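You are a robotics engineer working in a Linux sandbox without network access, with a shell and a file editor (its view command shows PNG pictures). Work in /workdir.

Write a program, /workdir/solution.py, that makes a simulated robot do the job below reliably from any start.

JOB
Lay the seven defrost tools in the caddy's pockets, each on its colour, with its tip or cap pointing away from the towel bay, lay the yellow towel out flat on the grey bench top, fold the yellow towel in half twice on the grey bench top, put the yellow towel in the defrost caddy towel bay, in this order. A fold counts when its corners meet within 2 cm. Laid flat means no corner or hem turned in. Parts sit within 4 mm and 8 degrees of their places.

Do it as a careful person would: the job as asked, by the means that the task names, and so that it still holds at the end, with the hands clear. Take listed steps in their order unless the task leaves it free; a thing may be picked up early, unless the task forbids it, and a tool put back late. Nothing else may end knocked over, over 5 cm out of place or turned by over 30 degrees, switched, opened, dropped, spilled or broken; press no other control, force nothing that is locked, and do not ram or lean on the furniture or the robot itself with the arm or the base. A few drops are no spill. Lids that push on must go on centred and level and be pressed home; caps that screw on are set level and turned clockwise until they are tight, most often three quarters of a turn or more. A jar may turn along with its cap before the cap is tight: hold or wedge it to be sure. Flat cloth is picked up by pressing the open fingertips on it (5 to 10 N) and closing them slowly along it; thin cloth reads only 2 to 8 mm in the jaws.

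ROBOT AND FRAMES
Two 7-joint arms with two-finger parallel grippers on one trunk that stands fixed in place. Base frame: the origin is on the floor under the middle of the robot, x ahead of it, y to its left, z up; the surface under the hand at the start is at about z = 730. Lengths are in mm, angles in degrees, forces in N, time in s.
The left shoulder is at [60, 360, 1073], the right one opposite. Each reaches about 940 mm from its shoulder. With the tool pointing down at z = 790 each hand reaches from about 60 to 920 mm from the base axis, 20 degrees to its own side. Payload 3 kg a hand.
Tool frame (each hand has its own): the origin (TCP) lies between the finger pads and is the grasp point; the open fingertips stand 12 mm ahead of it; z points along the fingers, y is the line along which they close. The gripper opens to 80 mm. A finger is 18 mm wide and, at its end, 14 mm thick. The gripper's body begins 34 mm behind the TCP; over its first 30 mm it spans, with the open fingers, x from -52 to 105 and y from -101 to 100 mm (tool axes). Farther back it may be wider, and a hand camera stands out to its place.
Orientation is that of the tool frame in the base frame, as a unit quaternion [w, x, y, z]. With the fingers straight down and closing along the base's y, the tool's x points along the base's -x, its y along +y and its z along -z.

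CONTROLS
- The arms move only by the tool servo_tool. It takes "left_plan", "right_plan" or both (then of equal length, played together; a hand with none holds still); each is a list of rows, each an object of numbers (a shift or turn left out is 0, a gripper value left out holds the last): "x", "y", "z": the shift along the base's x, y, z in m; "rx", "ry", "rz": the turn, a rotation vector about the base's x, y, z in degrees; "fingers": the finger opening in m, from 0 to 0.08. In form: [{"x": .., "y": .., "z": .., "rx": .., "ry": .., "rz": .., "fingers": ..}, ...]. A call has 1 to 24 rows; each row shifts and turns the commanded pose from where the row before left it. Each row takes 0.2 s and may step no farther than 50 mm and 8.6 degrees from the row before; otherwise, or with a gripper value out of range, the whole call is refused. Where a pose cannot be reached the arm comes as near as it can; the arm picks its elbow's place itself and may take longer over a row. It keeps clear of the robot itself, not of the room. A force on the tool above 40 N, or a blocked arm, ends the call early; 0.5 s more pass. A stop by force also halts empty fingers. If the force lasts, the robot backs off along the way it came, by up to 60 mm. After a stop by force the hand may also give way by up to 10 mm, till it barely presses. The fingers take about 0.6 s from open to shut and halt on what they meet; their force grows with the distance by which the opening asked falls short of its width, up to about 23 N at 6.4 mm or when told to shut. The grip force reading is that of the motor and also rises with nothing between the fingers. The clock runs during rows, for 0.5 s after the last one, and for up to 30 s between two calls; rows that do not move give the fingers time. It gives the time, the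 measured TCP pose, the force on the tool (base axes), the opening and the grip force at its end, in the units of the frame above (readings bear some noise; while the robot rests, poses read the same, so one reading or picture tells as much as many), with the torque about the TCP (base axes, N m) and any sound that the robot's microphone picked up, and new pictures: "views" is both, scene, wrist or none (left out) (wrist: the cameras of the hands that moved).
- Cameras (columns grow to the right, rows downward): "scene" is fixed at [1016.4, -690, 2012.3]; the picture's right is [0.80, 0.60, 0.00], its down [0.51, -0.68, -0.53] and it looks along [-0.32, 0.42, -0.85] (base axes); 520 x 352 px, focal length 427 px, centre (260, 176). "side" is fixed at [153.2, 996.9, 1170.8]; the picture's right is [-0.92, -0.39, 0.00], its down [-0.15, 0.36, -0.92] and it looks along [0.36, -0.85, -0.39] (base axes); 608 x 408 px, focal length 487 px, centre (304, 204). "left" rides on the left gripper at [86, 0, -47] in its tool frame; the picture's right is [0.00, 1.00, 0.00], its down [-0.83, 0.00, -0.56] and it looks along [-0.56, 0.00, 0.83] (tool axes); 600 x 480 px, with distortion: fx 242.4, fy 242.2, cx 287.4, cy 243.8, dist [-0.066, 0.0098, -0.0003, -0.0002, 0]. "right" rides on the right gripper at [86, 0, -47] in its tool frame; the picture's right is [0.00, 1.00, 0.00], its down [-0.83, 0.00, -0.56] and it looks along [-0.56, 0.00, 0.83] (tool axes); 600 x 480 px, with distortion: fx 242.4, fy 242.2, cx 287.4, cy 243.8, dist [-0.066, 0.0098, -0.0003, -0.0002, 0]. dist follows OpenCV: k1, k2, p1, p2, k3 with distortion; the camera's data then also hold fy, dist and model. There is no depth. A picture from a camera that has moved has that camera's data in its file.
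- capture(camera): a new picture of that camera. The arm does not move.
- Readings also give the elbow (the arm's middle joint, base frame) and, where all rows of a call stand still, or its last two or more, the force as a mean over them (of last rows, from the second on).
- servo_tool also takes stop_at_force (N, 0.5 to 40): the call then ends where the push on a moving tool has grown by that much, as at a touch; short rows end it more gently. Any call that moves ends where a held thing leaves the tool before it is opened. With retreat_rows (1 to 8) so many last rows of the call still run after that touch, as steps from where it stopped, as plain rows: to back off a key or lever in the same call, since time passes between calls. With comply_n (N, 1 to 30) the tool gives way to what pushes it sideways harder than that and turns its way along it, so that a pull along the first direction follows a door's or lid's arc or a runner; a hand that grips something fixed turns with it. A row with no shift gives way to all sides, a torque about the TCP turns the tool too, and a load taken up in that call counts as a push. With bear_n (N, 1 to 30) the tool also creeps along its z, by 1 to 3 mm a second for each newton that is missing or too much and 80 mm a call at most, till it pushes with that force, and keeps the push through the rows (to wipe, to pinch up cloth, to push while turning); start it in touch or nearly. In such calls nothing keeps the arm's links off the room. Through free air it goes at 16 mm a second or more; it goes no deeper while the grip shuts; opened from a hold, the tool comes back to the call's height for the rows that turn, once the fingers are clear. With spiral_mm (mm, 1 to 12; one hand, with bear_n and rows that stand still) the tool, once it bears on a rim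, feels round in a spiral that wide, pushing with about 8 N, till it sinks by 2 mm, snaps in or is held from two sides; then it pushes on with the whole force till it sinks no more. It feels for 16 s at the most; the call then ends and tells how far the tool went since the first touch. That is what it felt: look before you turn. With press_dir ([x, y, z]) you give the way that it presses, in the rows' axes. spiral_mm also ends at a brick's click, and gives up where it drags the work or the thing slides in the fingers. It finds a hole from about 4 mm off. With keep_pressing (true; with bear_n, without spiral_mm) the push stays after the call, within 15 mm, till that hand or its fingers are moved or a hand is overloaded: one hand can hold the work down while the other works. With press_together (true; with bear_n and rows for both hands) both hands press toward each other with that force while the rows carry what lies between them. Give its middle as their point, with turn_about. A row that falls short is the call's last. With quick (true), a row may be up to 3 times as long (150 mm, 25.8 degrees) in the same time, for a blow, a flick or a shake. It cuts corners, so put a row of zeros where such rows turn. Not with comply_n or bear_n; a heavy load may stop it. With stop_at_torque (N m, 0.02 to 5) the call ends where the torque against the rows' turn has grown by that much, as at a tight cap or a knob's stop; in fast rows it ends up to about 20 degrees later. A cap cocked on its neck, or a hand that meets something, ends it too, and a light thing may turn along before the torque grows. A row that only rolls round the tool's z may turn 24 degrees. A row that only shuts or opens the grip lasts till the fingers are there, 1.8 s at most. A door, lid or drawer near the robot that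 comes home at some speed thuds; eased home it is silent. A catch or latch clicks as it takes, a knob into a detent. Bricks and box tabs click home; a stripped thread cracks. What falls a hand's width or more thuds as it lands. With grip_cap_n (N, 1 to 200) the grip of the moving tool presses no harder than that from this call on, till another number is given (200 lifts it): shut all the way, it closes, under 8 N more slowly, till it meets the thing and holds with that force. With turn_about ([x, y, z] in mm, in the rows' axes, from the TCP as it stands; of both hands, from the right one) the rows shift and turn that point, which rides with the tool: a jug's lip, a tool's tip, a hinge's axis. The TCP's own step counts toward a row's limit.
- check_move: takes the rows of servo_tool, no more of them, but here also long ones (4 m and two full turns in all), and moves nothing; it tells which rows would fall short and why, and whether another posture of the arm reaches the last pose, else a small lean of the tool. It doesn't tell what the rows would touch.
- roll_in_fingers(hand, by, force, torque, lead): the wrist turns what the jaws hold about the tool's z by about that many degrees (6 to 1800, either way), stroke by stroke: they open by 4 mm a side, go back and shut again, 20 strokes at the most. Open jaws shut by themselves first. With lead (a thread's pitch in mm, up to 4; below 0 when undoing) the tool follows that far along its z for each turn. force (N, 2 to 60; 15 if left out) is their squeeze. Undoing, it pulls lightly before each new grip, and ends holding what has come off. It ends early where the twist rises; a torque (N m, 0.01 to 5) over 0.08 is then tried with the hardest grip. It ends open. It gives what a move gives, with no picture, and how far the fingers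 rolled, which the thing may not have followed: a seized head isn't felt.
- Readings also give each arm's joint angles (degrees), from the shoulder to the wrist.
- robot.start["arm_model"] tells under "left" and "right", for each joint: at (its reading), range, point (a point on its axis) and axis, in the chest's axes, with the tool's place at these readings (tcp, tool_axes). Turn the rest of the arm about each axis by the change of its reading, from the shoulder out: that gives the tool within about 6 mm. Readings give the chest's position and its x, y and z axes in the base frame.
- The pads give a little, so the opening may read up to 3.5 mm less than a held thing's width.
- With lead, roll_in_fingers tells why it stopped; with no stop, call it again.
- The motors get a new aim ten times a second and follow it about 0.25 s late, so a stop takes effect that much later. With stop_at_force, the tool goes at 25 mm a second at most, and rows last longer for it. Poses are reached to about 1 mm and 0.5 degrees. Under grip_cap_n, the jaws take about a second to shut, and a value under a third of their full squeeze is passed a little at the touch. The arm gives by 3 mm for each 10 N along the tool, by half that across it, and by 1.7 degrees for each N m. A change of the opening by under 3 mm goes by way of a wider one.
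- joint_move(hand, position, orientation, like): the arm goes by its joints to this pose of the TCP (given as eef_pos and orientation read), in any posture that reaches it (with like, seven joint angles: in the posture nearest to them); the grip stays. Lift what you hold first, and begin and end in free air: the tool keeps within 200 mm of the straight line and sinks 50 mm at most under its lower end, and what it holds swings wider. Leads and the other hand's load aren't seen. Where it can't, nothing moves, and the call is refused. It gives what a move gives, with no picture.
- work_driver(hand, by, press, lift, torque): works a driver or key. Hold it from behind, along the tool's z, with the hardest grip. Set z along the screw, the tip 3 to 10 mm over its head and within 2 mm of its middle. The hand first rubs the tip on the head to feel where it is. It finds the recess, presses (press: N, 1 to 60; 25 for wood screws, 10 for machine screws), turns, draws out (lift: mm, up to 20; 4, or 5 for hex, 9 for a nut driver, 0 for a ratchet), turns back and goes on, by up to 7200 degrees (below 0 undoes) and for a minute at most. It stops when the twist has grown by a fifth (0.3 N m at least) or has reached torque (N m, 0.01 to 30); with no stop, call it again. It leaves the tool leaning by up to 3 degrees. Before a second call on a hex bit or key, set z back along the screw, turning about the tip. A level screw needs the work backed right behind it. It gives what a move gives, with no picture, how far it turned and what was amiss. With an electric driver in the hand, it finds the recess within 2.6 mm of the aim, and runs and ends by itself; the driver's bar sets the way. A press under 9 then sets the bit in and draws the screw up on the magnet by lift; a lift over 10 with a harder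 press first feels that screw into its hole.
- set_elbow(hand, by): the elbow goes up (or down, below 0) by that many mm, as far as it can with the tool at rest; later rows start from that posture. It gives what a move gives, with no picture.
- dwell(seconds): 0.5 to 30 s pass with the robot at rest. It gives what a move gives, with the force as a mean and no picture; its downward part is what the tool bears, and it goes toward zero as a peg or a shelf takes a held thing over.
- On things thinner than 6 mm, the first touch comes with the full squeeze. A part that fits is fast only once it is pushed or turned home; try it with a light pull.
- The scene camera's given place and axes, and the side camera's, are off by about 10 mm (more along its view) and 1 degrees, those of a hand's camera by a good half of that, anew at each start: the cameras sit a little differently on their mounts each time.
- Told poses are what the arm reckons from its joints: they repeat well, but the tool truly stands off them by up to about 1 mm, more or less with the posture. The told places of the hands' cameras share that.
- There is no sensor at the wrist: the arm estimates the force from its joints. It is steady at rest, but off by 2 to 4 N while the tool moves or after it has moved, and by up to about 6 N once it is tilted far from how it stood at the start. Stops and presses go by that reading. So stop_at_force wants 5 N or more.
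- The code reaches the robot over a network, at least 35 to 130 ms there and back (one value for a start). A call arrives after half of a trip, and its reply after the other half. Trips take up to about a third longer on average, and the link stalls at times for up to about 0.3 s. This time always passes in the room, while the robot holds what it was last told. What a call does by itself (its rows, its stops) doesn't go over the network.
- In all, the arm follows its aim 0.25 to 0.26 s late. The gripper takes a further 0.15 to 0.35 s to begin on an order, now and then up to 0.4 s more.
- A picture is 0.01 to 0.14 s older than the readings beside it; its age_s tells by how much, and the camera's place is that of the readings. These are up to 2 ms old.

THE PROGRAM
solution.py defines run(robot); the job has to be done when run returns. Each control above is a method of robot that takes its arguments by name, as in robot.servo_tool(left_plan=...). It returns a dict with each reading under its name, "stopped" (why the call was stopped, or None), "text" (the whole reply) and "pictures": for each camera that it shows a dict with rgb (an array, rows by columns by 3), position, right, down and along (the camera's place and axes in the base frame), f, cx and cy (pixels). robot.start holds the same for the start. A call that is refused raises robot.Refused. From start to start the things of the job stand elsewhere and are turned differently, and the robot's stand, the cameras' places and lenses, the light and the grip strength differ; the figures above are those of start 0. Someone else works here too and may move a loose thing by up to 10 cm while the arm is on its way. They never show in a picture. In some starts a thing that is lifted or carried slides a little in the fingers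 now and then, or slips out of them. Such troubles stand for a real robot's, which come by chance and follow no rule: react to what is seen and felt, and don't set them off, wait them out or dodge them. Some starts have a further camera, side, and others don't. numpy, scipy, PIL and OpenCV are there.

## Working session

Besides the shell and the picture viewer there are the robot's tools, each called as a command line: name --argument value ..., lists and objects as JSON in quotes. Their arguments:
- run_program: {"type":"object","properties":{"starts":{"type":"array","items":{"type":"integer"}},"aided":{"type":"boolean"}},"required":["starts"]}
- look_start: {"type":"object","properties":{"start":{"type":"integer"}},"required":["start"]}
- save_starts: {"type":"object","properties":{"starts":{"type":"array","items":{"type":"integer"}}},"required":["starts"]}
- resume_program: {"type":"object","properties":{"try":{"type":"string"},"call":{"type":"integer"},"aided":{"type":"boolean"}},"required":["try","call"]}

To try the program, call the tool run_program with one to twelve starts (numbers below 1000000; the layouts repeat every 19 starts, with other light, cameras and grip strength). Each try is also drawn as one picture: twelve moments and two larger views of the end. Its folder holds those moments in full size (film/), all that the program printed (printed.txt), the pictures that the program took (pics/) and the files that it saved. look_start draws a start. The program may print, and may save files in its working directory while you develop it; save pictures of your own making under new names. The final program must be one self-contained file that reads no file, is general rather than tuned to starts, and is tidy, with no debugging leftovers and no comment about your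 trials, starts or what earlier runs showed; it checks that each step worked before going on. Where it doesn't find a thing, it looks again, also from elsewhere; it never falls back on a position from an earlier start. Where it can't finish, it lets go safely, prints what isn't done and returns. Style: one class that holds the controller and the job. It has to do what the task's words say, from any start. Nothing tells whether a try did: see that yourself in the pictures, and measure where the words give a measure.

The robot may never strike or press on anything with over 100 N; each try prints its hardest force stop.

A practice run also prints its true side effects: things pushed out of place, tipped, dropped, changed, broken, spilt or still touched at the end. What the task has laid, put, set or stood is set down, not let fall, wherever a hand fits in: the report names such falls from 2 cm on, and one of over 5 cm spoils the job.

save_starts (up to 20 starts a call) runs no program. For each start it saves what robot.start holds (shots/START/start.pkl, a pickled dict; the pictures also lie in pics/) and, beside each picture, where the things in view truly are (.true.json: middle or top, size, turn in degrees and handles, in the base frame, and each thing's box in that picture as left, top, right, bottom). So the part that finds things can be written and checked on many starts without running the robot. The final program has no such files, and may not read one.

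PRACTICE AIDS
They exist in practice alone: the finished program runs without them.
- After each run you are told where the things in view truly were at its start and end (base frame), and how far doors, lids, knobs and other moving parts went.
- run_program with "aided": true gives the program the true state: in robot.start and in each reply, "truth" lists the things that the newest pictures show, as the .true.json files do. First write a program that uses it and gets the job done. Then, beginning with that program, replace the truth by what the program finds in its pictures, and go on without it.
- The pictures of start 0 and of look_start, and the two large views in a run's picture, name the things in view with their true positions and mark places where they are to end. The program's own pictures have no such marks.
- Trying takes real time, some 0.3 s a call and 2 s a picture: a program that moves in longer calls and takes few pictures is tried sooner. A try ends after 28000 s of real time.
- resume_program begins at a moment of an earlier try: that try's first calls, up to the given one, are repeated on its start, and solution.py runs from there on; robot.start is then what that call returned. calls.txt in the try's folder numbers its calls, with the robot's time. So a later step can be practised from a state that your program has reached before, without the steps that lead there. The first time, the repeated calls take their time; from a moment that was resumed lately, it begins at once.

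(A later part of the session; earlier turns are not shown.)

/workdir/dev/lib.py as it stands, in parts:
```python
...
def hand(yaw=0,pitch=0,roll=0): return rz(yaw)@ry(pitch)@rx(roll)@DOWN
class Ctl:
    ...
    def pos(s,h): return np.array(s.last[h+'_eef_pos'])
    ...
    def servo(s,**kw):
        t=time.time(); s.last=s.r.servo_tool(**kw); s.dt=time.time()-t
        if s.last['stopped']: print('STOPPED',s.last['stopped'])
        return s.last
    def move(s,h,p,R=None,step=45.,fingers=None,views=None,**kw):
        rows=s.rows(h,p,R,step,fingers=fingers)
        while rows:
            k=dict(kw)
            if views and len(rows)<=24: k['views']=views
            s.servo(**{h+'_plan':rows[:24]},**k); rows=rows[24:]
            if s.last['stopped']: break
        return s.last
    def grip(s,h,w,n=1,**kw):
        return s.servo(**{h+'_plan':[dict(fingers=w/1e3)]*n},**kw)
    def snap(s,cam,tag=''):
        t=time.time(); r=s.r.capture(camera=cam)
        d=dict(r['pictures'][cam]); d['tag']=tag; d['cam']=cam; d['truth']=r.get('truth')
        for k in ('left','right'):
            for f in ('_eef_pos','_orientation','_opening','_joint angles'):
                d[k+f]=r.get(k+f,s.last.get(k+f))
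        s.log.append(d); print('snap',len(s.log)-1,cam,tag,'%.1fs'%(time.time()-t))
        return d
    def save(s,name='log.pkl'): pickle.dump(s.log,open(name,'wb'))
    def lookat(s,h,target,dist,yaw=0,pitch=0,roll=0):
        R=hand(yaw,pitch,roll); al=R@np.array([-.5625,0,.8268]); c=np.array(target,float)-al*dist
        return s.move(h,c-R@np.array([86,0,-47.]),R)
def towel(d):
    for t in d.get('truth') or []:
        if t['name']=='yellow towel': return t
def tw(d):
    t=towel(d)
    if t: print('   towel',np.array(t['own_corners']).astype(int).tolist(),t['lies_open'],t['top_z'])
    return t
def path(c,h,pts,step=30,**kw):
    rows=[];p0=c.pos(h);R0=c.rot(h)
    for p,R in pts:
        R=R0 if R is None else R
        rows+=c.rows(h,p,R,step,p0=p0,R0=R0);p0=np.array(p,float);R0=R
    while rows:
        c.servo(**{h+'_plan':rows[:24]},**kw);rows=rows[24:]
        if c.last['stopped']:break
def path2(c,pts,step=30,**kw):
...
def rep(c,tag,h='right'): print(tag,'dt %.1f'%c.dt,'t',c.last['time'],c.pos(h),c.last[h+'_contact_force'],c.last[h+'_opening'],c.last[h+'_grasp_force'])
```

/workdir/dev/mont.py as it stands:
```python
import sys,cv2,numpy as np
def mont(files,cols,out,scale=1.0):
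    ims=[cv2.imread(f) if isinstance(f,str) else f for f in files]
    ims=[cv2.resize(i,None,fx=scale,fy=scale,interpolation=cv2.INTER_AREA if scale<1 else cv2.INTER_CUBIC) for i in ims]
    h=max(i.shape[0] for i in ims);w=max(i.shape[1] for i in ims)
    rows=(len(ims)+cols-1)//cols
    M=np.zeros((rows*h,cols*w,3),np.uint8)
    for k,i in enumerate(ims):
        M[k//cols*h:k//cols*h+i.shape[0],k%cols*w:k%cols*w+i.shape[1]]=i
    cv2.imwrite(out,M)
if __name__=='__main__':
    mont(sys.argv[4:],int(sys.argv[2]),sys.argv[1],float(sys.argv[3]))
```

run_program --starts '[0,2,3,4]' --aided true

```text
start 0: the program ran to its end; ended at 59 s after 35 calls; force stops 0; side effects: none; picture: runs/006_start0/film.png
truly, at the start (base frame, mm): frost scraper middle [599.0, 486.0, 748.0], turned -26.0 degrees; seal brush middle [326.0, 402.0, 739.0], turned 167.0 degrees; de-icer spray middle [448.0, 415.0, 749.0], turned 0.0 degrees; drain bung middle [346.0, 532.0, 741.0], turned 14.0 degrees; door wedge middle [517.0, 375.0, 750.0], turned 163.0 degrees; probe thermometer middle [678.0, 415.0, 748.0], turned 0.0 degrees; seal wax stick middle [502.0, 492.0, 748.0], turned 165.0 degrees; yellow towel middle [744.0, -425.0, 758.0], its own corners [[692.0, -334.0, 736.0], [745.0, -450.0, 733.0], [787.0, -548.0, 733.0], [691.0, -367.0, 760.0]], 19% lying open; grey bench top top [725.0, -275.0, 730.0], turned -90.0 degrees; defrost caddy towel bay top [463.0, 170.0, 734.0], turned -90.0 degrees; defrost caddy middle [535.0, 170.0, 742.0], turned -90.0 degrees; tool board middle [535.0, 415.0, 734.0], turned -90.0 degrees
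truly, at the end (base frame, mm): frost scraper middle [599.0, 486.0, 748.0], turned -26.0 degrees; seal brush middle [326.0, 402.0, 739.0], turned 167.0 degrees; de-icer spray middle [448.0, 415.0, 749.0], turned 0.0 degrees; drain bung middle [346.0, 532.0, 741.0], turned 14.0 degrees; door wedge middle [517.0, 375.0, 750.0], turned 163.0 degrees; probe thermometer middle [678.0, 415.0, 748.0], turned 0.0 degrees; seal wax stick middle [502.0, 492.0, 748.0], turned 165.0 degrees; yellow towel middle [610.0, -562.0, 740.0], its own corners [[570.0, -802.0, 765.0], [519.0, -484.0, 733.0], [665.0, -334.0, 734.0], [701.0, -557.0, 733.0]], 45% lying open; grey bench top top [725.0, -275.0, 730.0], turned -90.0 degrees; defrost caddy towel bay top [463.0, 170.0, 734.0], turned -90.0 degrees; defrost caddy middle [535.0, 170.0, 742.0], turned -90.0 degrees; tool board middle [535.0, 415.0, 734.0], turned -90.0 degrees; leaflet middle [843.0, 115.0, 863.0], turned -90.0 degrees
start 09:42:11
above dt 4.0 t 3.5 [ 745.5 -424.8  770.5] [-4.4, -2.1, 10.3] 59.8 0.1
bear dt 4.1 t 4.7 [ 745.1 -424.6  771.5] [-1.8, -1.3, 7.9] 59.8 0.1
pinch dt 12.7 t 7.3 [ 745.8 -423.9  773. ] [0.9, 2.6, 9.0] 14.7 22.6
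snap 0 right pinch 2.2s
hang dt 26.6 t 11.8 [ 597.3 -200.9 1194.5] [0.3, -0.9, -0.8] 12.6 19.6
snap 1 right hang 1.9s
   towel [[677, -184, 936], [540, -185, 1006], [568, -253, 1058], [553, -164, 1127]] 0.11 1223.0
laid dt 31.8 t 16.6 [ 600.1 -503.3  775.3] [0.1, 1.2, 1.8] 12.9 19.6
snap 2 right look 1.6s
   towel [[685, -272, 733], [497, -353, 738], [550, -429, 733], [566, -428, 777]] 0.33 796.0
above dt 3.0 t 25.3 [ 684.7 -296.9  752.5] [1.7, -0.2, 0.6] 35.7 0.0
bear dt 4.1 t 26.6 [ 685.  -297.1  745.7] [-0.1, 0.0, 5.8] 36.0 0.5
pinch dt 11.4 t 29.2 [ 685.3 -296.7  745.6] [-1.1, 0.0, 6.8] 3.8 23.1
snap 3 right pinch 1.8s
hang dt 16.4 t 33.7 [ 600.  -300.9 1266.5] [-0.7, 0.0, -1.7] 3.1 22.6
snap 4 right hang 1.6s
   towel [[625, -301, 1252], [639, -314, 895], [549, -305, 797], [519, -280, 1032]] 0.11 1265.0
snap 5 left hang 2.8s
   towel [[625, -301, 1252], [628, -266, 894], [557, -320, 799], [518, -316, 1029]] 0.11 1266.0
snap 6 left hang 1.4s
   towel [[617, -318, 1255], [642, -304, 897], [555, -280, 801], [531, -251, 1034]] 0.11 1268.0
snap 7 left hang 1.5s
   towel [[600, -323, 1256], [621, -332, 897], [581, -250, 802], [588, -213, 1036]] 0.11 1268.0
snap 8 left hang 1.8s
   towel [[617, -285, 1257], [604, -263, 892], [583, -351, 797], [549, -371, 1029]] 0.11 1266.0
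snap 9 left hang 1.3s
   towel [[600, -279, 1257], [568, -272, 893], [625, -341, 797], [623, -384, 1028]] 0.11 1266.0
laid dt 5.0 t 53.1 [ 600.4 -742.9  774.5] [0.0, -0.6, -1.4] 2.8 22.7
snap 10 right look 1.6s
   towel [[570, -802, 765], [519, -484, 733], [665, -334, 734], [701, -557, 733]] 0.45 771.0
218.4593014717102 09:45:49

start 2: the program ran to its end; ended at 64 s after 35 calls; force stops 0; side effects: none; picture: runs/006_start2/film.png
truly, at the start (base frame, mm): frost scraper middle [553.0, 418.0, 748.0], turned 2.0 degrees; seal brush middle [384.0, 411.0, 753.0], turned 2.0 degrees; de-icer spray middle [436.0, 413.0, 749.0], turned 2.0 degrees; drain bung middle [625.0, 390.0, 749.0], turned 138.0 degrees; door wedge middle [557.0, 557.0, 742.0], turned 136.0 degrees; probe thermometer middle [398.0, 555.0, 740.0], turned -85.0 degrees; seal wax stick middle [635.0, 485.0, 748.0], turned 68.0 degrees; yellow towel middle [681.0, -336.0, 758.0], its own corners [[629.0, -246.0, 734.0], [684.0, -360.0, 733.0], [724.0, -459.0, 733.0], [626.0, -273.0, 753.0]], 19% lying open; grey bench top top [725.0, -275.0, 730.0], turned -90.0 degrees; defrost caddy towel bay top [463.0, 170.0, 734.0], turned -90.0 degrees; defrost caddy middle [535.0, 170.0, 742.0], turned -90.0 degrees; tool board middle [523.0, 417.0, 734.0], turned -88.0 degrees; leaflet middle [856.0, 184.0, 863.0], turned -96.0 degrees
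truly, at the end (base frame, mm): frost scraper middle [553.0, 418.0, 748.0], turned 2.0 degrees; seal brush middle [384.0, 411.0, 753.0], turned 2.0 degrees; de-icer spray middle [436.0, 413.0, 749.0], turned 2.0 degrees; drain bung middle [625.0, 390.0, 749.0], turned 138.0 degrees; door wedge middle [557.0, 557.0, 742.0], turned 136.0 degrees; probe thermometer middle [398.0, 555.0, 740.0], turned -85.0 degrees; seal wax stick middle [635.0, 485.0, 748.0], turned 68.0 degrees; yellow towel middle [603.0, -569.0, 741.0], its own corners [[635.0, -811.0, 747.0], [713.0, -432.0, 733.0], [549.0, -367.0, 733.0], [577.0, -620.0, 732.0]], 45% lying open; grey bench top top [725.0, -275.0, 730.0], turned -90.0 degrees; defrost caddy towel bay top [463.0, 170.0, 734.0], turned -90.0 degrees; defrost caddy middle [535.0, 170.0, 742.0], turned -90.0 degrees; tool board middle [523.0, 417.0, 734.0], turned -88.0 degrees; leaflet middle [856.0, 184.0, 863.0], turned -96.0 degrees
start 09:42:15
above dt 4.1 t 3.2 [ 682.8 -335.5  770.6] [-1.5, -1.2, 12.5] 60.0 0.0
bear dt 5.5 t 4.4 [ 682.8 -336.   772.4] [-1.5, 0.3, 7.4] 60.1 0.2
pinch dt 17.1 t 7.5 [ 682.9 -334.6  774. ] [0.5, 1.1, 8.1] 9.5 34.1
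snap 0 right pinch 2.5s
hang dt 30.8 t 11.7 [ 597.5 -201.8 1196.4] [0.4, -0.4, -2.2] 9.2 32.6
snap 1 right hang 2.2s
   towel [[669, -178, 935], [531, -197, 1014], [549, -257, 1072], [552, -171, 1119]] 0.12 1226.0
laid dt 32.1 t 16.6 [ 600.3 -504.1  775. ] [-0.3, 0.4, 0.7] 9.2 32.5
snap 2 right look 1.5s
   towel [[677, -263, 733], [494, -359, 733], [535, -440, 733], [570, -416, 773]] 0.34 787.0
above dt 2.4 t 25.9 [ 677.2 -287.8  752.7] [-0.5, 0.3, 0.4] 35.6 0.0
bear dt 3.1 t 27.1 [ 677.5 -287.8  746.5] [-0.3, -2.1, 5.5] 35.8 0.1
pinch dt 18.7 t 33.7 [ 677.4 -287.9  746.6] [-1.0, -0.5, 7.2] 5.1 5.8
snap 3 right pinch 2.0s
hang dt 15.5 t 38.2 [ 599.4 -300.3 1266.5] [1.6, 0.3, -1.1] 2.6 37.2
snap 4 right hang 1.6s
   towel [[624, -301, 1258], [575, -390, 879], [538, -221, 775], [532, -381, 1017]] 0.11 1262.0
snap 5 left hang 2.3s
   towel [[624, -300, 1259], [598, -358, 872], [530, -276, 770], [550, -360, 1008]] 0.1 1262.0
snap 6 left hang 1.4s
   towel [[618, -317, 1262], [553, -360, 878], [586, -222, 773], [519, -333, 1013]] 0.1 1265.0
snap 7 left hang 1.4s
   towel [[601, -325, 1262], [521, -292, 880], [660, -244, 774], [521, -257, 1015]] 0.11 1266.0
snap 8 left hang 1.8s
   towel [[619, -283, 1260], [656, -334, 875], [540, -342, 770], [639, -366, 1008]] 0.11 1265.0
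snap 9 left hang 1.4s
   towel [[601, -275, 1261], [652, -271, 874], [608, -370, 770], [670, -304, 1006]] 0.11 1265.0
laid dt 4.4 t 58.0 [ 600.1 -767.9  775.9] [0.3, 0.0, -0.1] 2.6 36.5
snap 10 right look 1.5s
   towel [[635, -811, 747], [713, -432, 733], [549, -367, 733], [577, -620, 732]] 0.45 769.0
234.49778008460999 09:46:09

start 3: the program ran to its end; ended at 61 s after 35 calls; force stops 0; side effects: none; picture: runs/006_start3/film.png
truly, at the start (base frame, mm): frost scraper middle [665.0, 415.0, 748.0], turned 0.0 degrees; seal brush middle [488.0, 460.0, 753.0], turned -112.0 degrees; de-icer spray middle [583.0, 536.0, 745.0], turned 7.0 degrees; drain bung middle [745.0, 564.0, 741.0], turned -163.0 degrees; door wedge middle [684.0, 539.0, 742.0], turned -11.0 degrees; probe thermometer middle [778.0, 415.0, 748.0], turned 0.0 degrees; seal wax stick middle [565.0, 396.0, 748.0], turned -84.0 degrees; yellow towel middle [786.0, -356.0, 759.0], its own corners [[733.0, -265.0, 736.0], [789.0, -380.0, 733.0], [832.0, -476.0, 733.0], [734.0, -309.0, 770.0]], 20% lying open; grey bench top top [825.0, -275.0, 730.0], turned -90.0 degrees; defrost caddy towel bay top [563.0, 170.0, 734.0], turned -90.0 degrees; tool board middle [635.0, 415.0, 734.0], turned -90.0 degrees; defrost caddy middle [635.0, 170.0, 742.0], turned -90.0 degrees
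truly, at the end (base frame, mm): frost scraper middle [665.0, 415.0, 748.0], turned 0.0 degrees; seal brush middle [488.0, 460.0, 753.0], turned -112.0 degrees; de-icer spray middle [583.0, 536.0, 745.0], turned 7.0 degrees; drain bung middle [745.0, 564.0, 741.0], turned -163.0 degrees; door wedge middle [684.0, 539.0, 742.0], turned -11.0 degrees; probe thermometer middle [778.0, 415.0, 748.0], turned 0.0 degrees; seal wax stick middle [565.0, 396.0, 748.0], turned -84.0 degrees; yellow towel middle [604.0, -566.0, 736.0], its own corners [[570.0, -822.0, 733.0], [453.0, -447.0, 734.0], [724.0, -349.0, 733.0], [482.0, -581.0, 739.0]], 63% lying open; grey bench top top [825.0, -275.0, 730.0], turned -90.0 degrees; defrost caddy towel bay top [563.0, 170.0, 734.0], turned -90.0 degrees; defrost caddy middle [635.0, 170.0, 742.0], turned -90.0 degrees; tool board middle [635.0, 415.0, 734.0], turned -90.0 degrees
start 09:42:15
above dt 3.8 t 3.8 [ 788.  -356.1  771.5] [-0.5, -0.4, 12.2] 59.8 0.1
bear dt 5.3 t 5.1 [ 788.2 -355.8  772.9] [0.4, -0.1, 8.4] 59.9 0.1
pinch dt 11.9 t 7.3 [ 788.1 -354.8  774.4] [2.2, 2.3, 7.6] 9.0 43.6
snap 0 right pinch 1.9s
hang dt 31.3 t 11.7 [ 598.4 -201.3 1194.7] [1.7, 0.4, -0.8] 8.6 44.2
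snap 1 right hang 3.0s
   towel [[664, -183, 928], [541, -187, 1006], [555, -261, 1064], [556, -168, 1133]] 0.12 1220.0
laid dt 31.4 t 16.4 [ 600.6 -512.3  775.5] [0.5, 0.2, -0.1] 8.6 43.7
snap 2 right look 1.6s
   towel [[646, -262, 733], [502, -359, 733], [556, -448, 733], [570, -436, 778]] 0.32 792.0
above dt 3.9 t 26.2 [ 646.1 -287.4  751.1] [1.4, 1.2, 0.5] 35.8 0.0
bear dt 4.0 t 27.4 [ 646.5 -287.7  746.1] [-0.3, -0.5, 5.5] 35.9 1.2
pinch dt 8.0 t 29.9 [ 646.9 -287.4  746. ] [0.5, 0.7, 7.4] 3.9 44.0
snap 3 right pinch 2.4s
hang dt 16.2 t 34.4 [ 599.7 -300.2 1267. ] [0.9, -0.4, -0.9] 3.6 44.0
snap 4 right hang 1.5s
   towel [[624, -302, 1262], [604, -371, 899], [511, -311, 798], [571, -371, 1032]] 0.1 1266.0
snap 5 left hang 2.7s
   towel [[624, -302, 1263], [619, -318, 891], [533, -339, 797], [605, -347, 1028]] 0.1 1266.0
snap 6 left hang 1.6s
   towel [[615, -318, 1267], [579, -336, 897], [534, -245, 802], [551, -333, 1032]] 0.11 1271.0
snap 7 left hang 1.6s
   towel [[598, -322, 1265], [557, -300, 896], [603, -218, 800], [543, -277, 1030]] 0.11 1269.0
snap 8 left hang 2.0s
   towel [[618, -284, 1264], [626, -297, 896], [582, -374, 802], [636, -327, 1030]] 0.1 1270.0
snap 9 left hang 1.5s
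   towel [[601, -277, 1265], [601, -282, 897], [647, -355, 803], [632, -291, 1028]] 0.1 1270.0
laid dt 5.2 t 55.4 [ 600.5 -743.   775.8] [1.1, 0.7, -0.3] 3.6 44.1
snap 10 right look 1.5s
   towel [[570, -822, 733], [453, -447, 734], [724, -349, 733], [482, -581, 739]] 0.63 757.0
226.74554777145386 09:46:02

start 4: the program ran to its end; ended at 59 s after 35 calls; force stops 0; side effects: none; picture: runs/006_start4/film.png
truly, at the start (base frame, mm): frost scraper middle [664.0, 406.0, 748.0], turned 1.0 degrees; seal brush middle [485.0, 459.0, 753.0], turned -88.0 degrees; de-icer spray middle [560.0, 580.0, 741.0], turned 36.0 degrees; drain bung middle [724.0, 447.0, 749.0], turned 1.0 degrees; door wedge middle [450.0, 406.0, 747.0], turned 141.0 degrees; probe thermometer middle [777.0, 408.0, 748.0], turned 1.0 degrees; seal wax stick middle [602.0, 405.0, 748.0], turned 1.0 degrees; yellow towel middle [850.0, -343.0, 758.0], its own corners [[813.0, -245.0, 736.0], [851.0, -368.0, 733.0], [877.0, -471.0, 734.0], [804.0, -284.0, 762.0]], 19% lying open; grey bench top top [825.0, -275.0, 730.0], turned -90.0 degrees; defrost caddy towel bay top [563.0, 170.0, 734.0], turned -90.0 degrees; defrost caddy middle [635.0, 170.0, 742.0], turned -90.0 degrees; tool board middle [634.0, 406.0, 734.0], turned -89.0 degrees
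truly, at the end (base frame, mm): frost scraper middle [664.0, 406.0, 748.0], turned 1.0 degrees; seal brush middle [485.0, 459.0, 753.0], turned -88.0 degrees; de-icer spray middle [560.0, 580.0, 741.0], turned 36.0 degrees; drain bung middle [724.0, 447.0, 749.0], turned 1.0 degrees; door wedge middle [450.0, 406.0, 747.0], turned 141.0 degrees; probe thermometer middle [777.0, 408.0, 748.0], turned 1.0 degrees; seal wax stick middle [602.0, 405.0, 748.0], turned 1.0 degrees; yellow towel middle [604.0, -556.0, 738.0], its own corners [[570.0, -812.0, 746.0], [457.0, -440.0, 734.0], [724.0, -339.0, 733.0], [646.0, -540.0, 744.0]], 56% lying open; grey bench top top [825.0, -275.0, 730.0], turned -90.0 degrees; defrost caddy towel bay top [563.0, 170.0, 734.0], turned -90.0 degrees; defrost caddy middle [635.0, 170.0, 742.0], turned -90.0 degrees; tool board middle [634.0, 406.0, 734.0], turned -89.0 degrees
start 09:42:12
above dt 3.5 t 3.9 [ 851.5 -343.1  770.9] [-1.3, -0.7, 9.6] 59.7 0.0
bear dt 5.2 t 5.0 [ 851.2 -343.   771.8] [-2.1, -0.8, 8.9] 60.0 0.2
pinch dt 20.5 t 9.2 [ 851.9 -342.7  773.4] [-0.2, 0.1, 9.8] 9.9 27.2
snap 0 right pinch 1.5s
hang dt 31.0 t 13.6 [ 597.4 -200.7 1194.7] [0.5, -1.1, -1.2] 9.6 25.2
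snap 1 right hang 2.7s
   towel [[668, -185, 933], [537, -199, 1011], [552, -251, 1062], [558, -175, 1126]] 0.12 1223.0
laid dt 27.4 t 18.3 [ 600.1 -505.9  775.1] [-1.3, 1.8, 1.5] 9.3 25.3
snap 2 right look 1.6s
   towel [[674, -263, 733], [495, -377, 739], [554, -441, 733], [568, -436, 757]] 0.35 807.0
above dt 3.1 t 27.0 [ 674.2 -288.3  751.4] [-0.5, 1.7, -0.8] 36.3 0.0
bear dt 3.7 t 28.1 [ 674.5 -288.   745.5] [-2.1, 1.4, 6.2] 36.6 0.4
pinch dt 5.5 t 29.9 [ 674.9 -288.2  745.5] [-0.6, 3.2, 5.8] 4.2 26.6
snap 3 right pinch 1.4s
hang dt 15.3 t 34.3 [ 599.8 -300.6 1266.7] [1.0, -0.4, -0.9] 3.9 27.1
snap 4 right hang 2.1s
   towel [[622, -303, 1266], [606, -320, 896], [506, -316, 799], [551, -369, 1028]] 0.11 1266.0
snap 5 left hang 1.8s
   towel [[621, -302, 1267], [613, -309, 896], [523, -326, 799], [553, -361, 1026]] 0.11 1267.0
snap 6 left hang 1.5s
   towel [[615, -316, 1269], [612, -311, 898], [525, -272, 802], [532, -324, 1029]] 0.11 1269.0
snap 7 left hang 2.0s
   towel [[598, -322, 1268], [614, -312, 897], [554, -246, 801], [538, -283, 1028]] 0.11 1269.0
snap 8 left hang 1.4s
   towel [[614, -288, 1267], [610, -293, 893], [594, -383, 798], [632, -365, 1026]] 0.11 1268.0
snap 9 left hang 1.8s
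   towel [[600, -282, 1267], [603, -282, 894], [639, -366, 798], [671, -323, 1028]] 0.11 1269.0
laid dt 5.0 t 53.4 [ 600.9 -742.   775.3] [-0.5, 1.6, -0.2] 3.9 26.7
snap 10 right look 1.5s
   towel [[570, -812, 746], [457, -440, 734], [724, -339, 733], [646, -540, 744]] 0.56 765.0
219.34846472740173 09:45:51
```

```bash
cd /workdir; cat > dev/showm.py <<'E'
import sys,pickle,cv2,numpy as np,glob
sys.path.insert(0,'/workdir/dev')
from mont import mont
idx=eval(sys.argv[2]); sc=float(sys.argv[3]); ims=[]
crop=eval(sys.argv[4]) if len(sys.argv)>4 else None
for f in sorted(glob.glob(sys.argv[1]+'/log.pkl')):
    L=pickle.load(open(f,'rb'))
    for i in idx:
        if i>=len(L) or i<-len(L): ims.append(np.zeros((10,10,3),np.uint8)); continue
        im=np.ascontiguousarray(L[i]['rgb'][:,:,::-1])
        if crop: im=np.ascontiguousarray(im[crop[1]:crop[3],crop[0]:crop[2]])
        cv2.putText(im,f"{f.split('/')[1]} {i} {L[i]['tag']}",(3,18),0,.6,(0,255,255),1)
        ims.append(im)
mont(ims,len(idx),'/workdir/dev/m1.png',sc)
E
python3 dev/showm.py "runs/006_*" "[2,3,4,5,7,10]" 0.55
```

```text
(no output)
```

View /workdir/dev/m1.png

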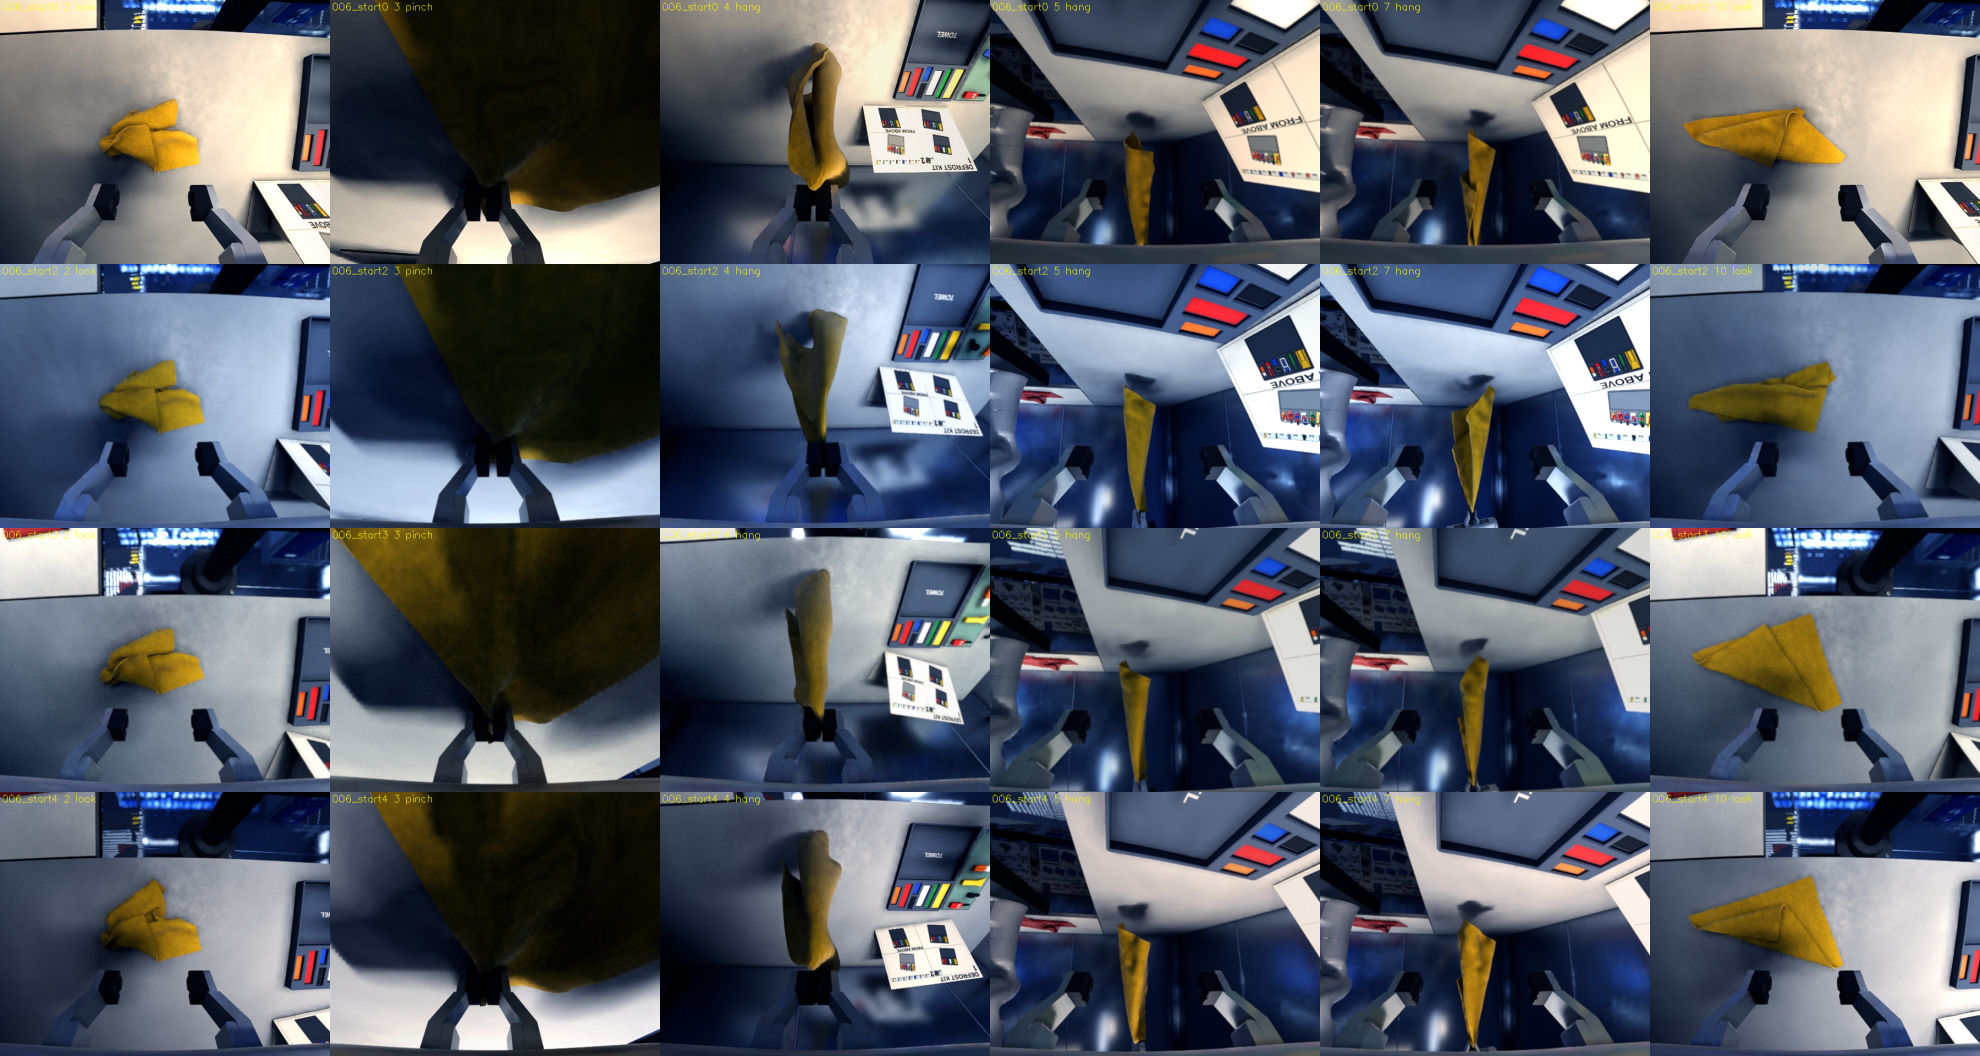

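```bash
cd /workdir; cat >> dev/lib.py <<'E'
import builtins
_lf=open('log.txt','a',buffering=1)
def print(*a): builtins.print(*a,file=_lf)
E
cat > solution.py <<'E'
import sys,os,time
sys.path.insert(0,'/workdir/dev')
from lib import *
def run(robot):
    c=Ctl(robot); t0=time.time()
    T={t['name']:t for t in robot.start['truth']}
    t=towel(robot.start); cen=np.array(t['centre']); cad=np.array(T['defrost caddy towel bay']['top'])+[72,0,0]
    xe=cad[0]-225; y0=cad[1]-135
    def pinch(h,g,yaw,w,z0=750):
        c.move(h,[g[0],g[1],860],hand(yaw),fingers=w)
        c.move(h,[g[0],g[1],z0],hand(yaw),step=25)
        c.servo(**{h+'_plan':[{}]*2},bear_n=7); rep(c,'bear',h)
        c.servo(**{h+'_plan':[dict(fingers=x/1e3) for x in (w*.5,0)]},bear_n=7); rep(c,'pinch',h)
    def look(h,x,y,yaw=0,d=400):
        c.lookat(h,[x,y,730],d,yaw,28); return tw(c.snap(h,'look'))
    def unit(v): v=np.array(v,float); v[2]=0; return v/np.linalg.norm(v)
    def ang(v): return np.degrees(np.arctan2(v[1],v[0]))
    def near(a,b): return b+(a-b+90)%180-90
    X=xe+170
    pinch('right',cen,0,60,775)
    path(c,'right',[([cen[0],cen[1],900],None),([X,-250,1080],hand(0))]); t=tw(c.snap('right','hang'))
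    L=1080-min(p[2] for p in t['own_corners'])
    path(c,'right',[([X,-250,730+L-10],None),([X,-250-L*1.15,775],None)]); rep(c,'laid')
    c.grip('right',50); c.move('right',c.pos('right')+[0,0,100])
    t=look('right',X,-400)
    oc=np.array(t['own_corners']); i=np.argmax(oc[:,1]); p=oc[i]; u=unit(np.array(t['centre'])-p)
    pinch('right',p+u*25,near(ang(u),90),30)
    ys=y0-40
    path(c,'right',[([p[0],p[1]-25,900],None),([X,ys-60,1250],hand(90)),([X,ys,1250],hand(90))]); t=tw(c.snap('right','hang'))
    L=1250-min(p[2] for p in t['own_corners'])
    path(c,'right',[([X,ys-10,730+L-10],None),([X,ys-L*1.03,790],None)]); rep(c,'laid')
    t=look('left',X,-150,-60,330)
    oc=np.array(t['own_corners']); p=oc[(i+2)%4]; u=unit(np.array(t['centre'])-p)
    pinch('left',p+u*25,near(ang(u),-90),30)
    S=440; yl=y0-50
    path2(c,[(c.pos('left')+[0,0,60],None,c.pos('right')+[0,30,30],None),([xe+30,yl,1060],hand(-90),[xe+30,yl-S,1060],hand(90))]); t=tw(c.snap('left','diag')); c.snap('side','diag');rep(c,'diag')
    L=1060-min(p[2] for p in t['own_corners'])
    path2(c,[([xe+40,yl,730+L-5],None,[xe+40,yl-S,730+L-5],None),([xe+320,yl,775],None,[xe+320,yl-S,775],None)])
    c.grip('right',50); c.move('right',c.pos('right')+[0,0,100])
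    t=look('right',xe+200,yl-300,20)
    oc=np.array(t['own_corners']); k=min([(i+1)%4,(i+3)%4],key=lambda k:oc[k,1]); p=oc[k]
    u=unit(unit(oc[i]-p)+unit(oc[(i+2)%4]-p))
    pinch('right',p+u*25,near(ang(u),45),30)
    S=350
    path2(c,[(c.pos('left')+[0,0,60],None,c.pos('right')+[0,0,80],None),([xe+30,yl,1100],hand(-90),[xe+30,yl-S,1100],hand(90))]); t=tw(c.snap('left','edge')); c.snap('side','edge');rep(c,'edge')
    L=1100-min(p[2] for p in t['own_corners'])
    path2(c,[([xe+20,yl,730+L-5],None,[xe+20,yl-S,730+L-5],None),([xe+320,yl,760],None,[xe+320,yl-S,760],None)])
    c.servo(left_plan=[dict(fingers=.04)],right_plan=[dict(fingers=.04)])
    path2(c,[(c.pos('left')+[0,0,100],None,c.pos('right')+[0,0,100],None),([xe+200,yl+250,950],hand(-45),c.pos('right')+[0,0,150],None)])
    t=look('right',xe+200,yl-180,0)
    c.save(); print(time.time()-t0,time.strftime('%X'))
E
```

```text
(no output)
```

run_program --starts '[0,3,7,9]' --aided true

```text
start 0: the program ran to its end; ended at 85 s after 44 calls; force stops 0; side effects: none; picture: runs/007_start0/film.png
truly, at the start (base frame, mm): frost scraper middle [599.0, 486.0, 748.0], turned -26.0 degrees; seal brush middle [326.0, 402.0, 739.0], turned 167.0 degrees; de-icer spray middle [448.0, 415.0, 749.0], turned 0.0 degrees; drain bung middle [346.0, 532.0, 741.0], turned 14.0 degrees; door wedge middle [517.0, 375.0, 750.0], turned 163.0 degrees; probe thermometer middle [678.0, 415.0, 748.0], turned 0.0 degrees; seal wax stick middle [502.0, 492.0, 748.0], turned 165.0 degrees; yellow towel middle [744.0, -425.0, 758.0], its own corners [[692.0, -334.0, 736.0], [745.0, -450.0, 733.0], [787.0, -548.0, 733.0], [691.0, -367.0, 760.0]], 19% lying open; grey bench top top [725.0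, -275.0, 730.0], turned -90.0 degrees; defrost caddy towel bay top [463.0, 170.0, 734.0], turned -90.0 degrees; defrost caddy middle [535.0, 170.0, 742.0], turned -90.0 degrees; tool board middle [535.0, 415.0, 734.0], turned -90.0 degrees
truly, at the end (base frame, mm): frost scraper middle [599.0, 486.0, 748.0], turned -26.0 degrees; seal brush middle [326.0, 402.0, 739.0], turned 167.0 degrees; de-icer spray middle [448.0, 415.0, 749.0], turned 0.0 degrees; drain bung middle [346.0, 532.0, 741.0], turned 14.0 degrees; door wedge middle [517.0, 375.0, 750.0], turned 163.0 degrees; probe thermometer middle [678.0, 415.0, 748.0], turned 0.0 degrees; seal wax stick middle [502.0, 492.0, 748.0], turned 165.0 degrees; yellow towel middle [523.0, -380.0, 745.0], its own corners [[413.0, -332.0, 744.0], [521.0, -361.0, 774.0], [406.0, -384.0, 737.0], [658.0, -383.0, 740.0]], 32% lying open; grey bench top top [725.0, -275.0, 730.0], turned -90.0 degrees; defrost caddy towel bay top [463.0, 170.0, 734.0], turned -90.0 degrees; defrost caddy middle [535.0, 170.0, 742.0], turned -90.0 degrees; tool board middle [535.0, 415.0, 734.0], turned -90.0 degrees; leaflet middle [843.0, 115.0, 863.0], turned -90.0 degrees

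start 3: the program ran to its end; ended at 89 s after 45 calls; force stops 0; side effects: none; picture: runs/007_start3/film.png
truly, at the start (base frame, mm): frost scraper middle [665.0, 415.0, 748.0], turned 0.0 degrees; seal brush middle [488.0, 460.0, 753.0], turned -112.0 degrees; de-icer spray middle [583.0, 536.0, 745.0], turned 7.0 degrees; drain bung middle [745.0, 564.0, 741.0], turned -163.0 degrees; door wedge middle [684.0, 539.0, 742.0], turned -11.0 degrees; probe thermometer middle [778.0, 415.0, 748.0], turned 0.0 degrees; seal wax stick middle [565.0, 396.0, 748.0], turned -84.0 degrees; yellow towel middle [786.0, -356.0, 759.0], its own corners [[733.0, -265.0, 736.0], [789.0, -380.0, 733.0], [832.0, -476.0, 733.0], [734.0, -309.0, 770.0]], 20% lying open; grey bench top top [825.0, -275.0, 730.0], turned -90.0 degrees; defrost caddy towel bay top [563.0, 170.0, 734.0], turned -90.0 degrees; tool board middle [635.0, 415.0, 734.0], turned -90.0 degrees; defrost caddy middle [635.0, 170.0, 742.0], turned -90.0 degrees
truly, at the end (base frame, mm): frost scraper middle [665.0, 415.0, 748.0], turned 0.0 degrees; seal brush middle [488.0, 460.0, 753.0], turned -112.0 degrees; de-icer spray middle [583.0, 536.0, 745.0], turned 7.0 degrees; drain bung middle [745.0, 564.0, 741.0], turned -163.0 degrees; door wedge middle [684.0, 539.0, 742.0], turned -11.0 degrees; probe thermometer middle [778.0, 415.0, 748.0], turned 0.0 degrees; seal wax stick middle [565.0, 396.0, 748.0], turned -84.0 degrees; yellow towel middle [584.0, -381.0, 745.0], its own corners [[464.0, -366.0, 751.0], [682.0, -302.0, 733.0], [516.0, -377.0, 745.0], [509.0, -444.0, 733.0]], 30% lying open; grey bench top top [825.0, -275.0, 730.0], turned -90.0 degrees; defrost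 caddy towel bay top [563.0, 170.0, 734.0], turned -90.0 degrees; defrost caddy middle [635.0, 170.0, 742.0], turned -90.0 degrees; tool board middle [635.0, 415.0, 734.0], turned -90.0 degrees; leaflet middle [985.0, 211.0, 863.0], turned -105.0 degrees

start 7: the program ran to its end; ended at 88 s after 45 calls; force stops 0; side effects: none; picture: runs/007_start7/film.png
truly, at the start (base frame, mm): frost scraper middle [521.0, 335.0, 748.0], turned -177.0 degrees; seal brush middle [393.0, 513.0, 745.0], turned -85.0 degrees; de-icer spray middle [594.0, 539.0, 741.0], turned -47.0 degrees; drain bung middle [289.0, 369.0, 745.0], turned 106.0 degrees; door wedge middle [336.0, 295.0, 750.0], turned -117.0 degrees; probe thermometer middle [628.0, 365.0, 748.0], turned 0.0 degrees; seal wax stick middle [404.0, 361.0, 748.0], turned -105.0 degrees; yellow towel middle [686.0, -401.0, 758.0], its own corners [[587.0, -367.0, 736.0], [700.0, -411.0, 733.0], [789.0, -485.0, 733.0], [613.0, -383.0, 753.0]], 21% lying open; grey bench top top [675.0, -325.0, 730.0], turned -90.0 degrees; defrost caddy towel bay top [413.0, 120.0, 734.0], turned -90.0 degrees; defrost caddy middle [485.0, 120.0, 742.0], turned -90.0 degrees; tool board middle [485.0, 365.0, 734.0], turned -90.0 degrees; leaflet middle [833.0, 93.0, 863.0], turned -101.0 degrees
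truly, at the end (base frame, mm): frost scraper middle [521.0, 335.0, 748.0], turned -177.0 degrees; seal brush middle [393.0, 513.0, 745.0], turned -85.0 degrees; de-icer spray middle [594.0, 539.0, 741.0], turned -47.0 degrees; drain bung middle [289.0, 369.0, 745.0], turned 106.0 degrees; door wedge middle [336.0, 295.0, 750.0], turned -117.0 degrees; probe thermometer middle [628.0, 365.0, 748.0], turned 0.0 degrees; seal wax stick middle [404.0, 361.0, 748.0], turned -105.0 degrees; yellow towel middle [406.0, -91.0, 744.0], its own corners [[374.0, -174.0, 733.0], [429.0, -141.0, 733.0], [622.0, -109.0, 733.0], [244.0, -21.0, 743.0]], 36% lying open; grey bench top top [675.0, -325.0, 730.0], turned -90.0 degrees; defrost caddy towel bay top [413.0, 120.0, 734.0], turned -90.0 degrees; defrost caddy middle [485.0, 120.0, 742.0], turned -90.0 degrees; tool board middle [485.0, 365.0, 734.0], turned -90.0 degrees; leaflet middle [833.0, 93.0, 863.0], turned -101.0 degrees

start 9: the program ran to its end; ended at 84 s after 44 calls; force stops 0; side effects: none; picture: runs/007_start9/film.png
truly, at the start (base frame, mm): frost scraper middle [613.0, 471.0, 748.0], turned -3.0 degrees; seal brush middle [580.0, 626.0, 745.0], turned 118.0 degrees; de-icer spray middle [445.0, 479.0, 749.0], turned -35.0 degrees; drain bung middle [443.0, 604.0, 741.0], turned 157.0 degrees; door wedge middle [679.0, 449.0, 750.0], turned -138.0 degrees; probe thermometer middle [742.0, 433.0, 748.0], turned 169.0 degrees; seal wax stick middle [701.0, 593.0, 740.0], turned -108.0 degrees; yellow towel middle [806.0, -319.0, 758.0], its own corners [[748.0, -231.0, 736.0], [811.0, -344.0, 733.0], [863.0, -434.0, 733.0], [748.0, -268.0, 758.0]], 19% lying open;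 grey bench top top [775.0, -225.0, 730.0], turned -90.0 degrees; defrost caddy towel bay top [513.0, 220.0, 734.0], turned -90.0 degrees; defrost caddy middle [585.0, 220.0, 742.0], turned -90.0 degrees; tool board middle [583.0, 472.0, 734.0], turned -93.0 degrees
truly, at the end (base frame, mm): frost scraper middle [613.0, 471.0, 748.0], turned -3.0 degrees; seal brush middle [580.0, 626.0, 745.0], turned 118.0 degrees; de-icer spray middle [445.0, 479.0, 749.0], turned -35.0 degrees; drain bung middle [443.0, 604.0, 741.0], turned 157.0 degrees; door wedge middle [679.0, 449.0, 750.0], turned -138.0 degrees; probe thermometer middle [742.0, 433.0, 748.0], turned 169.0 degrees; seal wax stick middle [701.0, 593.0, 740.0], turned -108.0 degrees; yellow towel middle [479.0, -344.0, 745.0], its own corners [[435.0, -386.0, 776.0], [333.0, -328.0, 726.0], [495.0, -437.0, 733.0], [696.0, -331.0, 747.0]], 37% lying open; grey bench top top [775.0, -225.0, 730.0], turned -90.0 degrees; defrost caddy towel bay top [513.0, 220.0, 734.0], turned -90.0 degrees; defrost caddy middle [585.0, 220.0, 742.0], turned -90.0 degrees; tool board middle [583.0, 472.0, 734.0], turned -93.0 degrees; leaflet middle [939.0, 256.0, 863.0], turned -76.0 degrees
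```

```bash
cd /workdir; grep -v snap runs/007_start3/log.txt; for d in runs/007_*; do tail -2 $d/log.txt; done; python3 dev/showm.py "runs/007_*" "[3,4,5,6,8,9]" 0.55
```

```text
bear dt 5.6 t 4.9 [ 786.8 -356.5  776.8] [1.2, -0.4, 5.8] 59.9 0.1
pinch dt 15.9 t 7.8 [ 787.8 -355.3  775.9] [1.1, 0.9, 7.0] 8.8 40.5
   towel [[644, -251, 808], [511, -237, 891], [539, -309, 944], [535, -216, 1015]] 0.12 1101.0
laid dt 19.7 t 15.6 [ 580.5 -563.6  775.1] [1.2, 0.1, 0.1] 8.6 39.8
   towel [[641, -317, 733], [488, -414, 733], [540, -489, 733], [549, -486, 779]] 0.34 793.0
bear dt 3.1 t 26.0 [ 633.6 -340.2  746.5] [0.9, -1.0, 4.8] 29.9 0.5
pinch dt 7.6 t 28.2 [ 634.1 -340.6  746.6] [1.7, -0.7, 6.4] 0.0 34.7
STOPPED stopped in row 3 (right hand): the held thing left the tool; the commanded pose is now the measured one
   towel [[645, -317, 733], [488, -414, 733], [540, -489, 733], [549, -485, 778]] 0.34 792.0
laid dt 4.6 t 39.3 [ 580.2 -536.2  789.3] [0.3, -0.1, 0.5] 0.0 34.5
   towel [[645, -317, 733], [488, -414, 733], [540, -489, 732], [549, -485, 778]] 0.34 792.0
bear dt 3.2 t 46.4 [ 572.5 -121.1  971.1] [-2.3, -0.8, 1.0] 30.2 0.0
pinch dt 3.6 t 47.6 [ 571.9 -120.   970.3] [-1.5, -0.9, -0.1] 0.0 32.6
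   towel [[645, -317, 733], [488, -414, 733], [540, -489, 733], [549, -485, 778]] 0.34 792.0
diag dt 3.0 t 48.7 [ 579.3 -506.6  818.7] [0.5, -0.8, -1.1] 0.0 33.7
   towel [[645, -317, 733], [488, -414, 733], [540, -489, 733], [549, -485, 778]] 0.34 792.0
bear dt 3.9 t 65.6 [ 533.2 -466.7  754. ] [0.6, -0.3, 6.9] 30.6 0.0
pinch dt 19.7 t 72.2 [ 533.7 -466.5  753.8] [1.7, -0.3, 7.1] 6.4 5.8
   towel [[439, -356, 770], [418, -349, 993], [418, -382, 861], [495, -443, 733]] 0.17 1092.0
edge dt 14.1 t 76.0 [ 438.9 -365.6 1097. ] [2.2, -0.4, -0.6] 2.2 43.8
   towel [[464, -366, 751], [682, -302, 733], [516, -377, 745], [509, -444, 733]] 0.3 780.0
242.318674325943 10:26:50
   towel [[413, -332, 744], [521, -361, 774], [406, -384, 737], [658, -383, 740]] 0.32 779.0
232.95996689796448 10:26:40
   towel [[464, -366, 751], [682, -302, 733], [516, -377, 745], [509, -444, 733]] 0.3 780.0
242.318674325943 10:26:50
   towel [[374, -174, 733], [429, -141, 733], [622, -109, 733], [244, -21, 743]] 0.36 788.0
286.3811266422272 10:27:34
   towel [[435, -386, 776], [333, -328, 726], [495, -437, 733], [696, -331, 747]] 0.37 780.0
218.0564091205597 10:26:25
```

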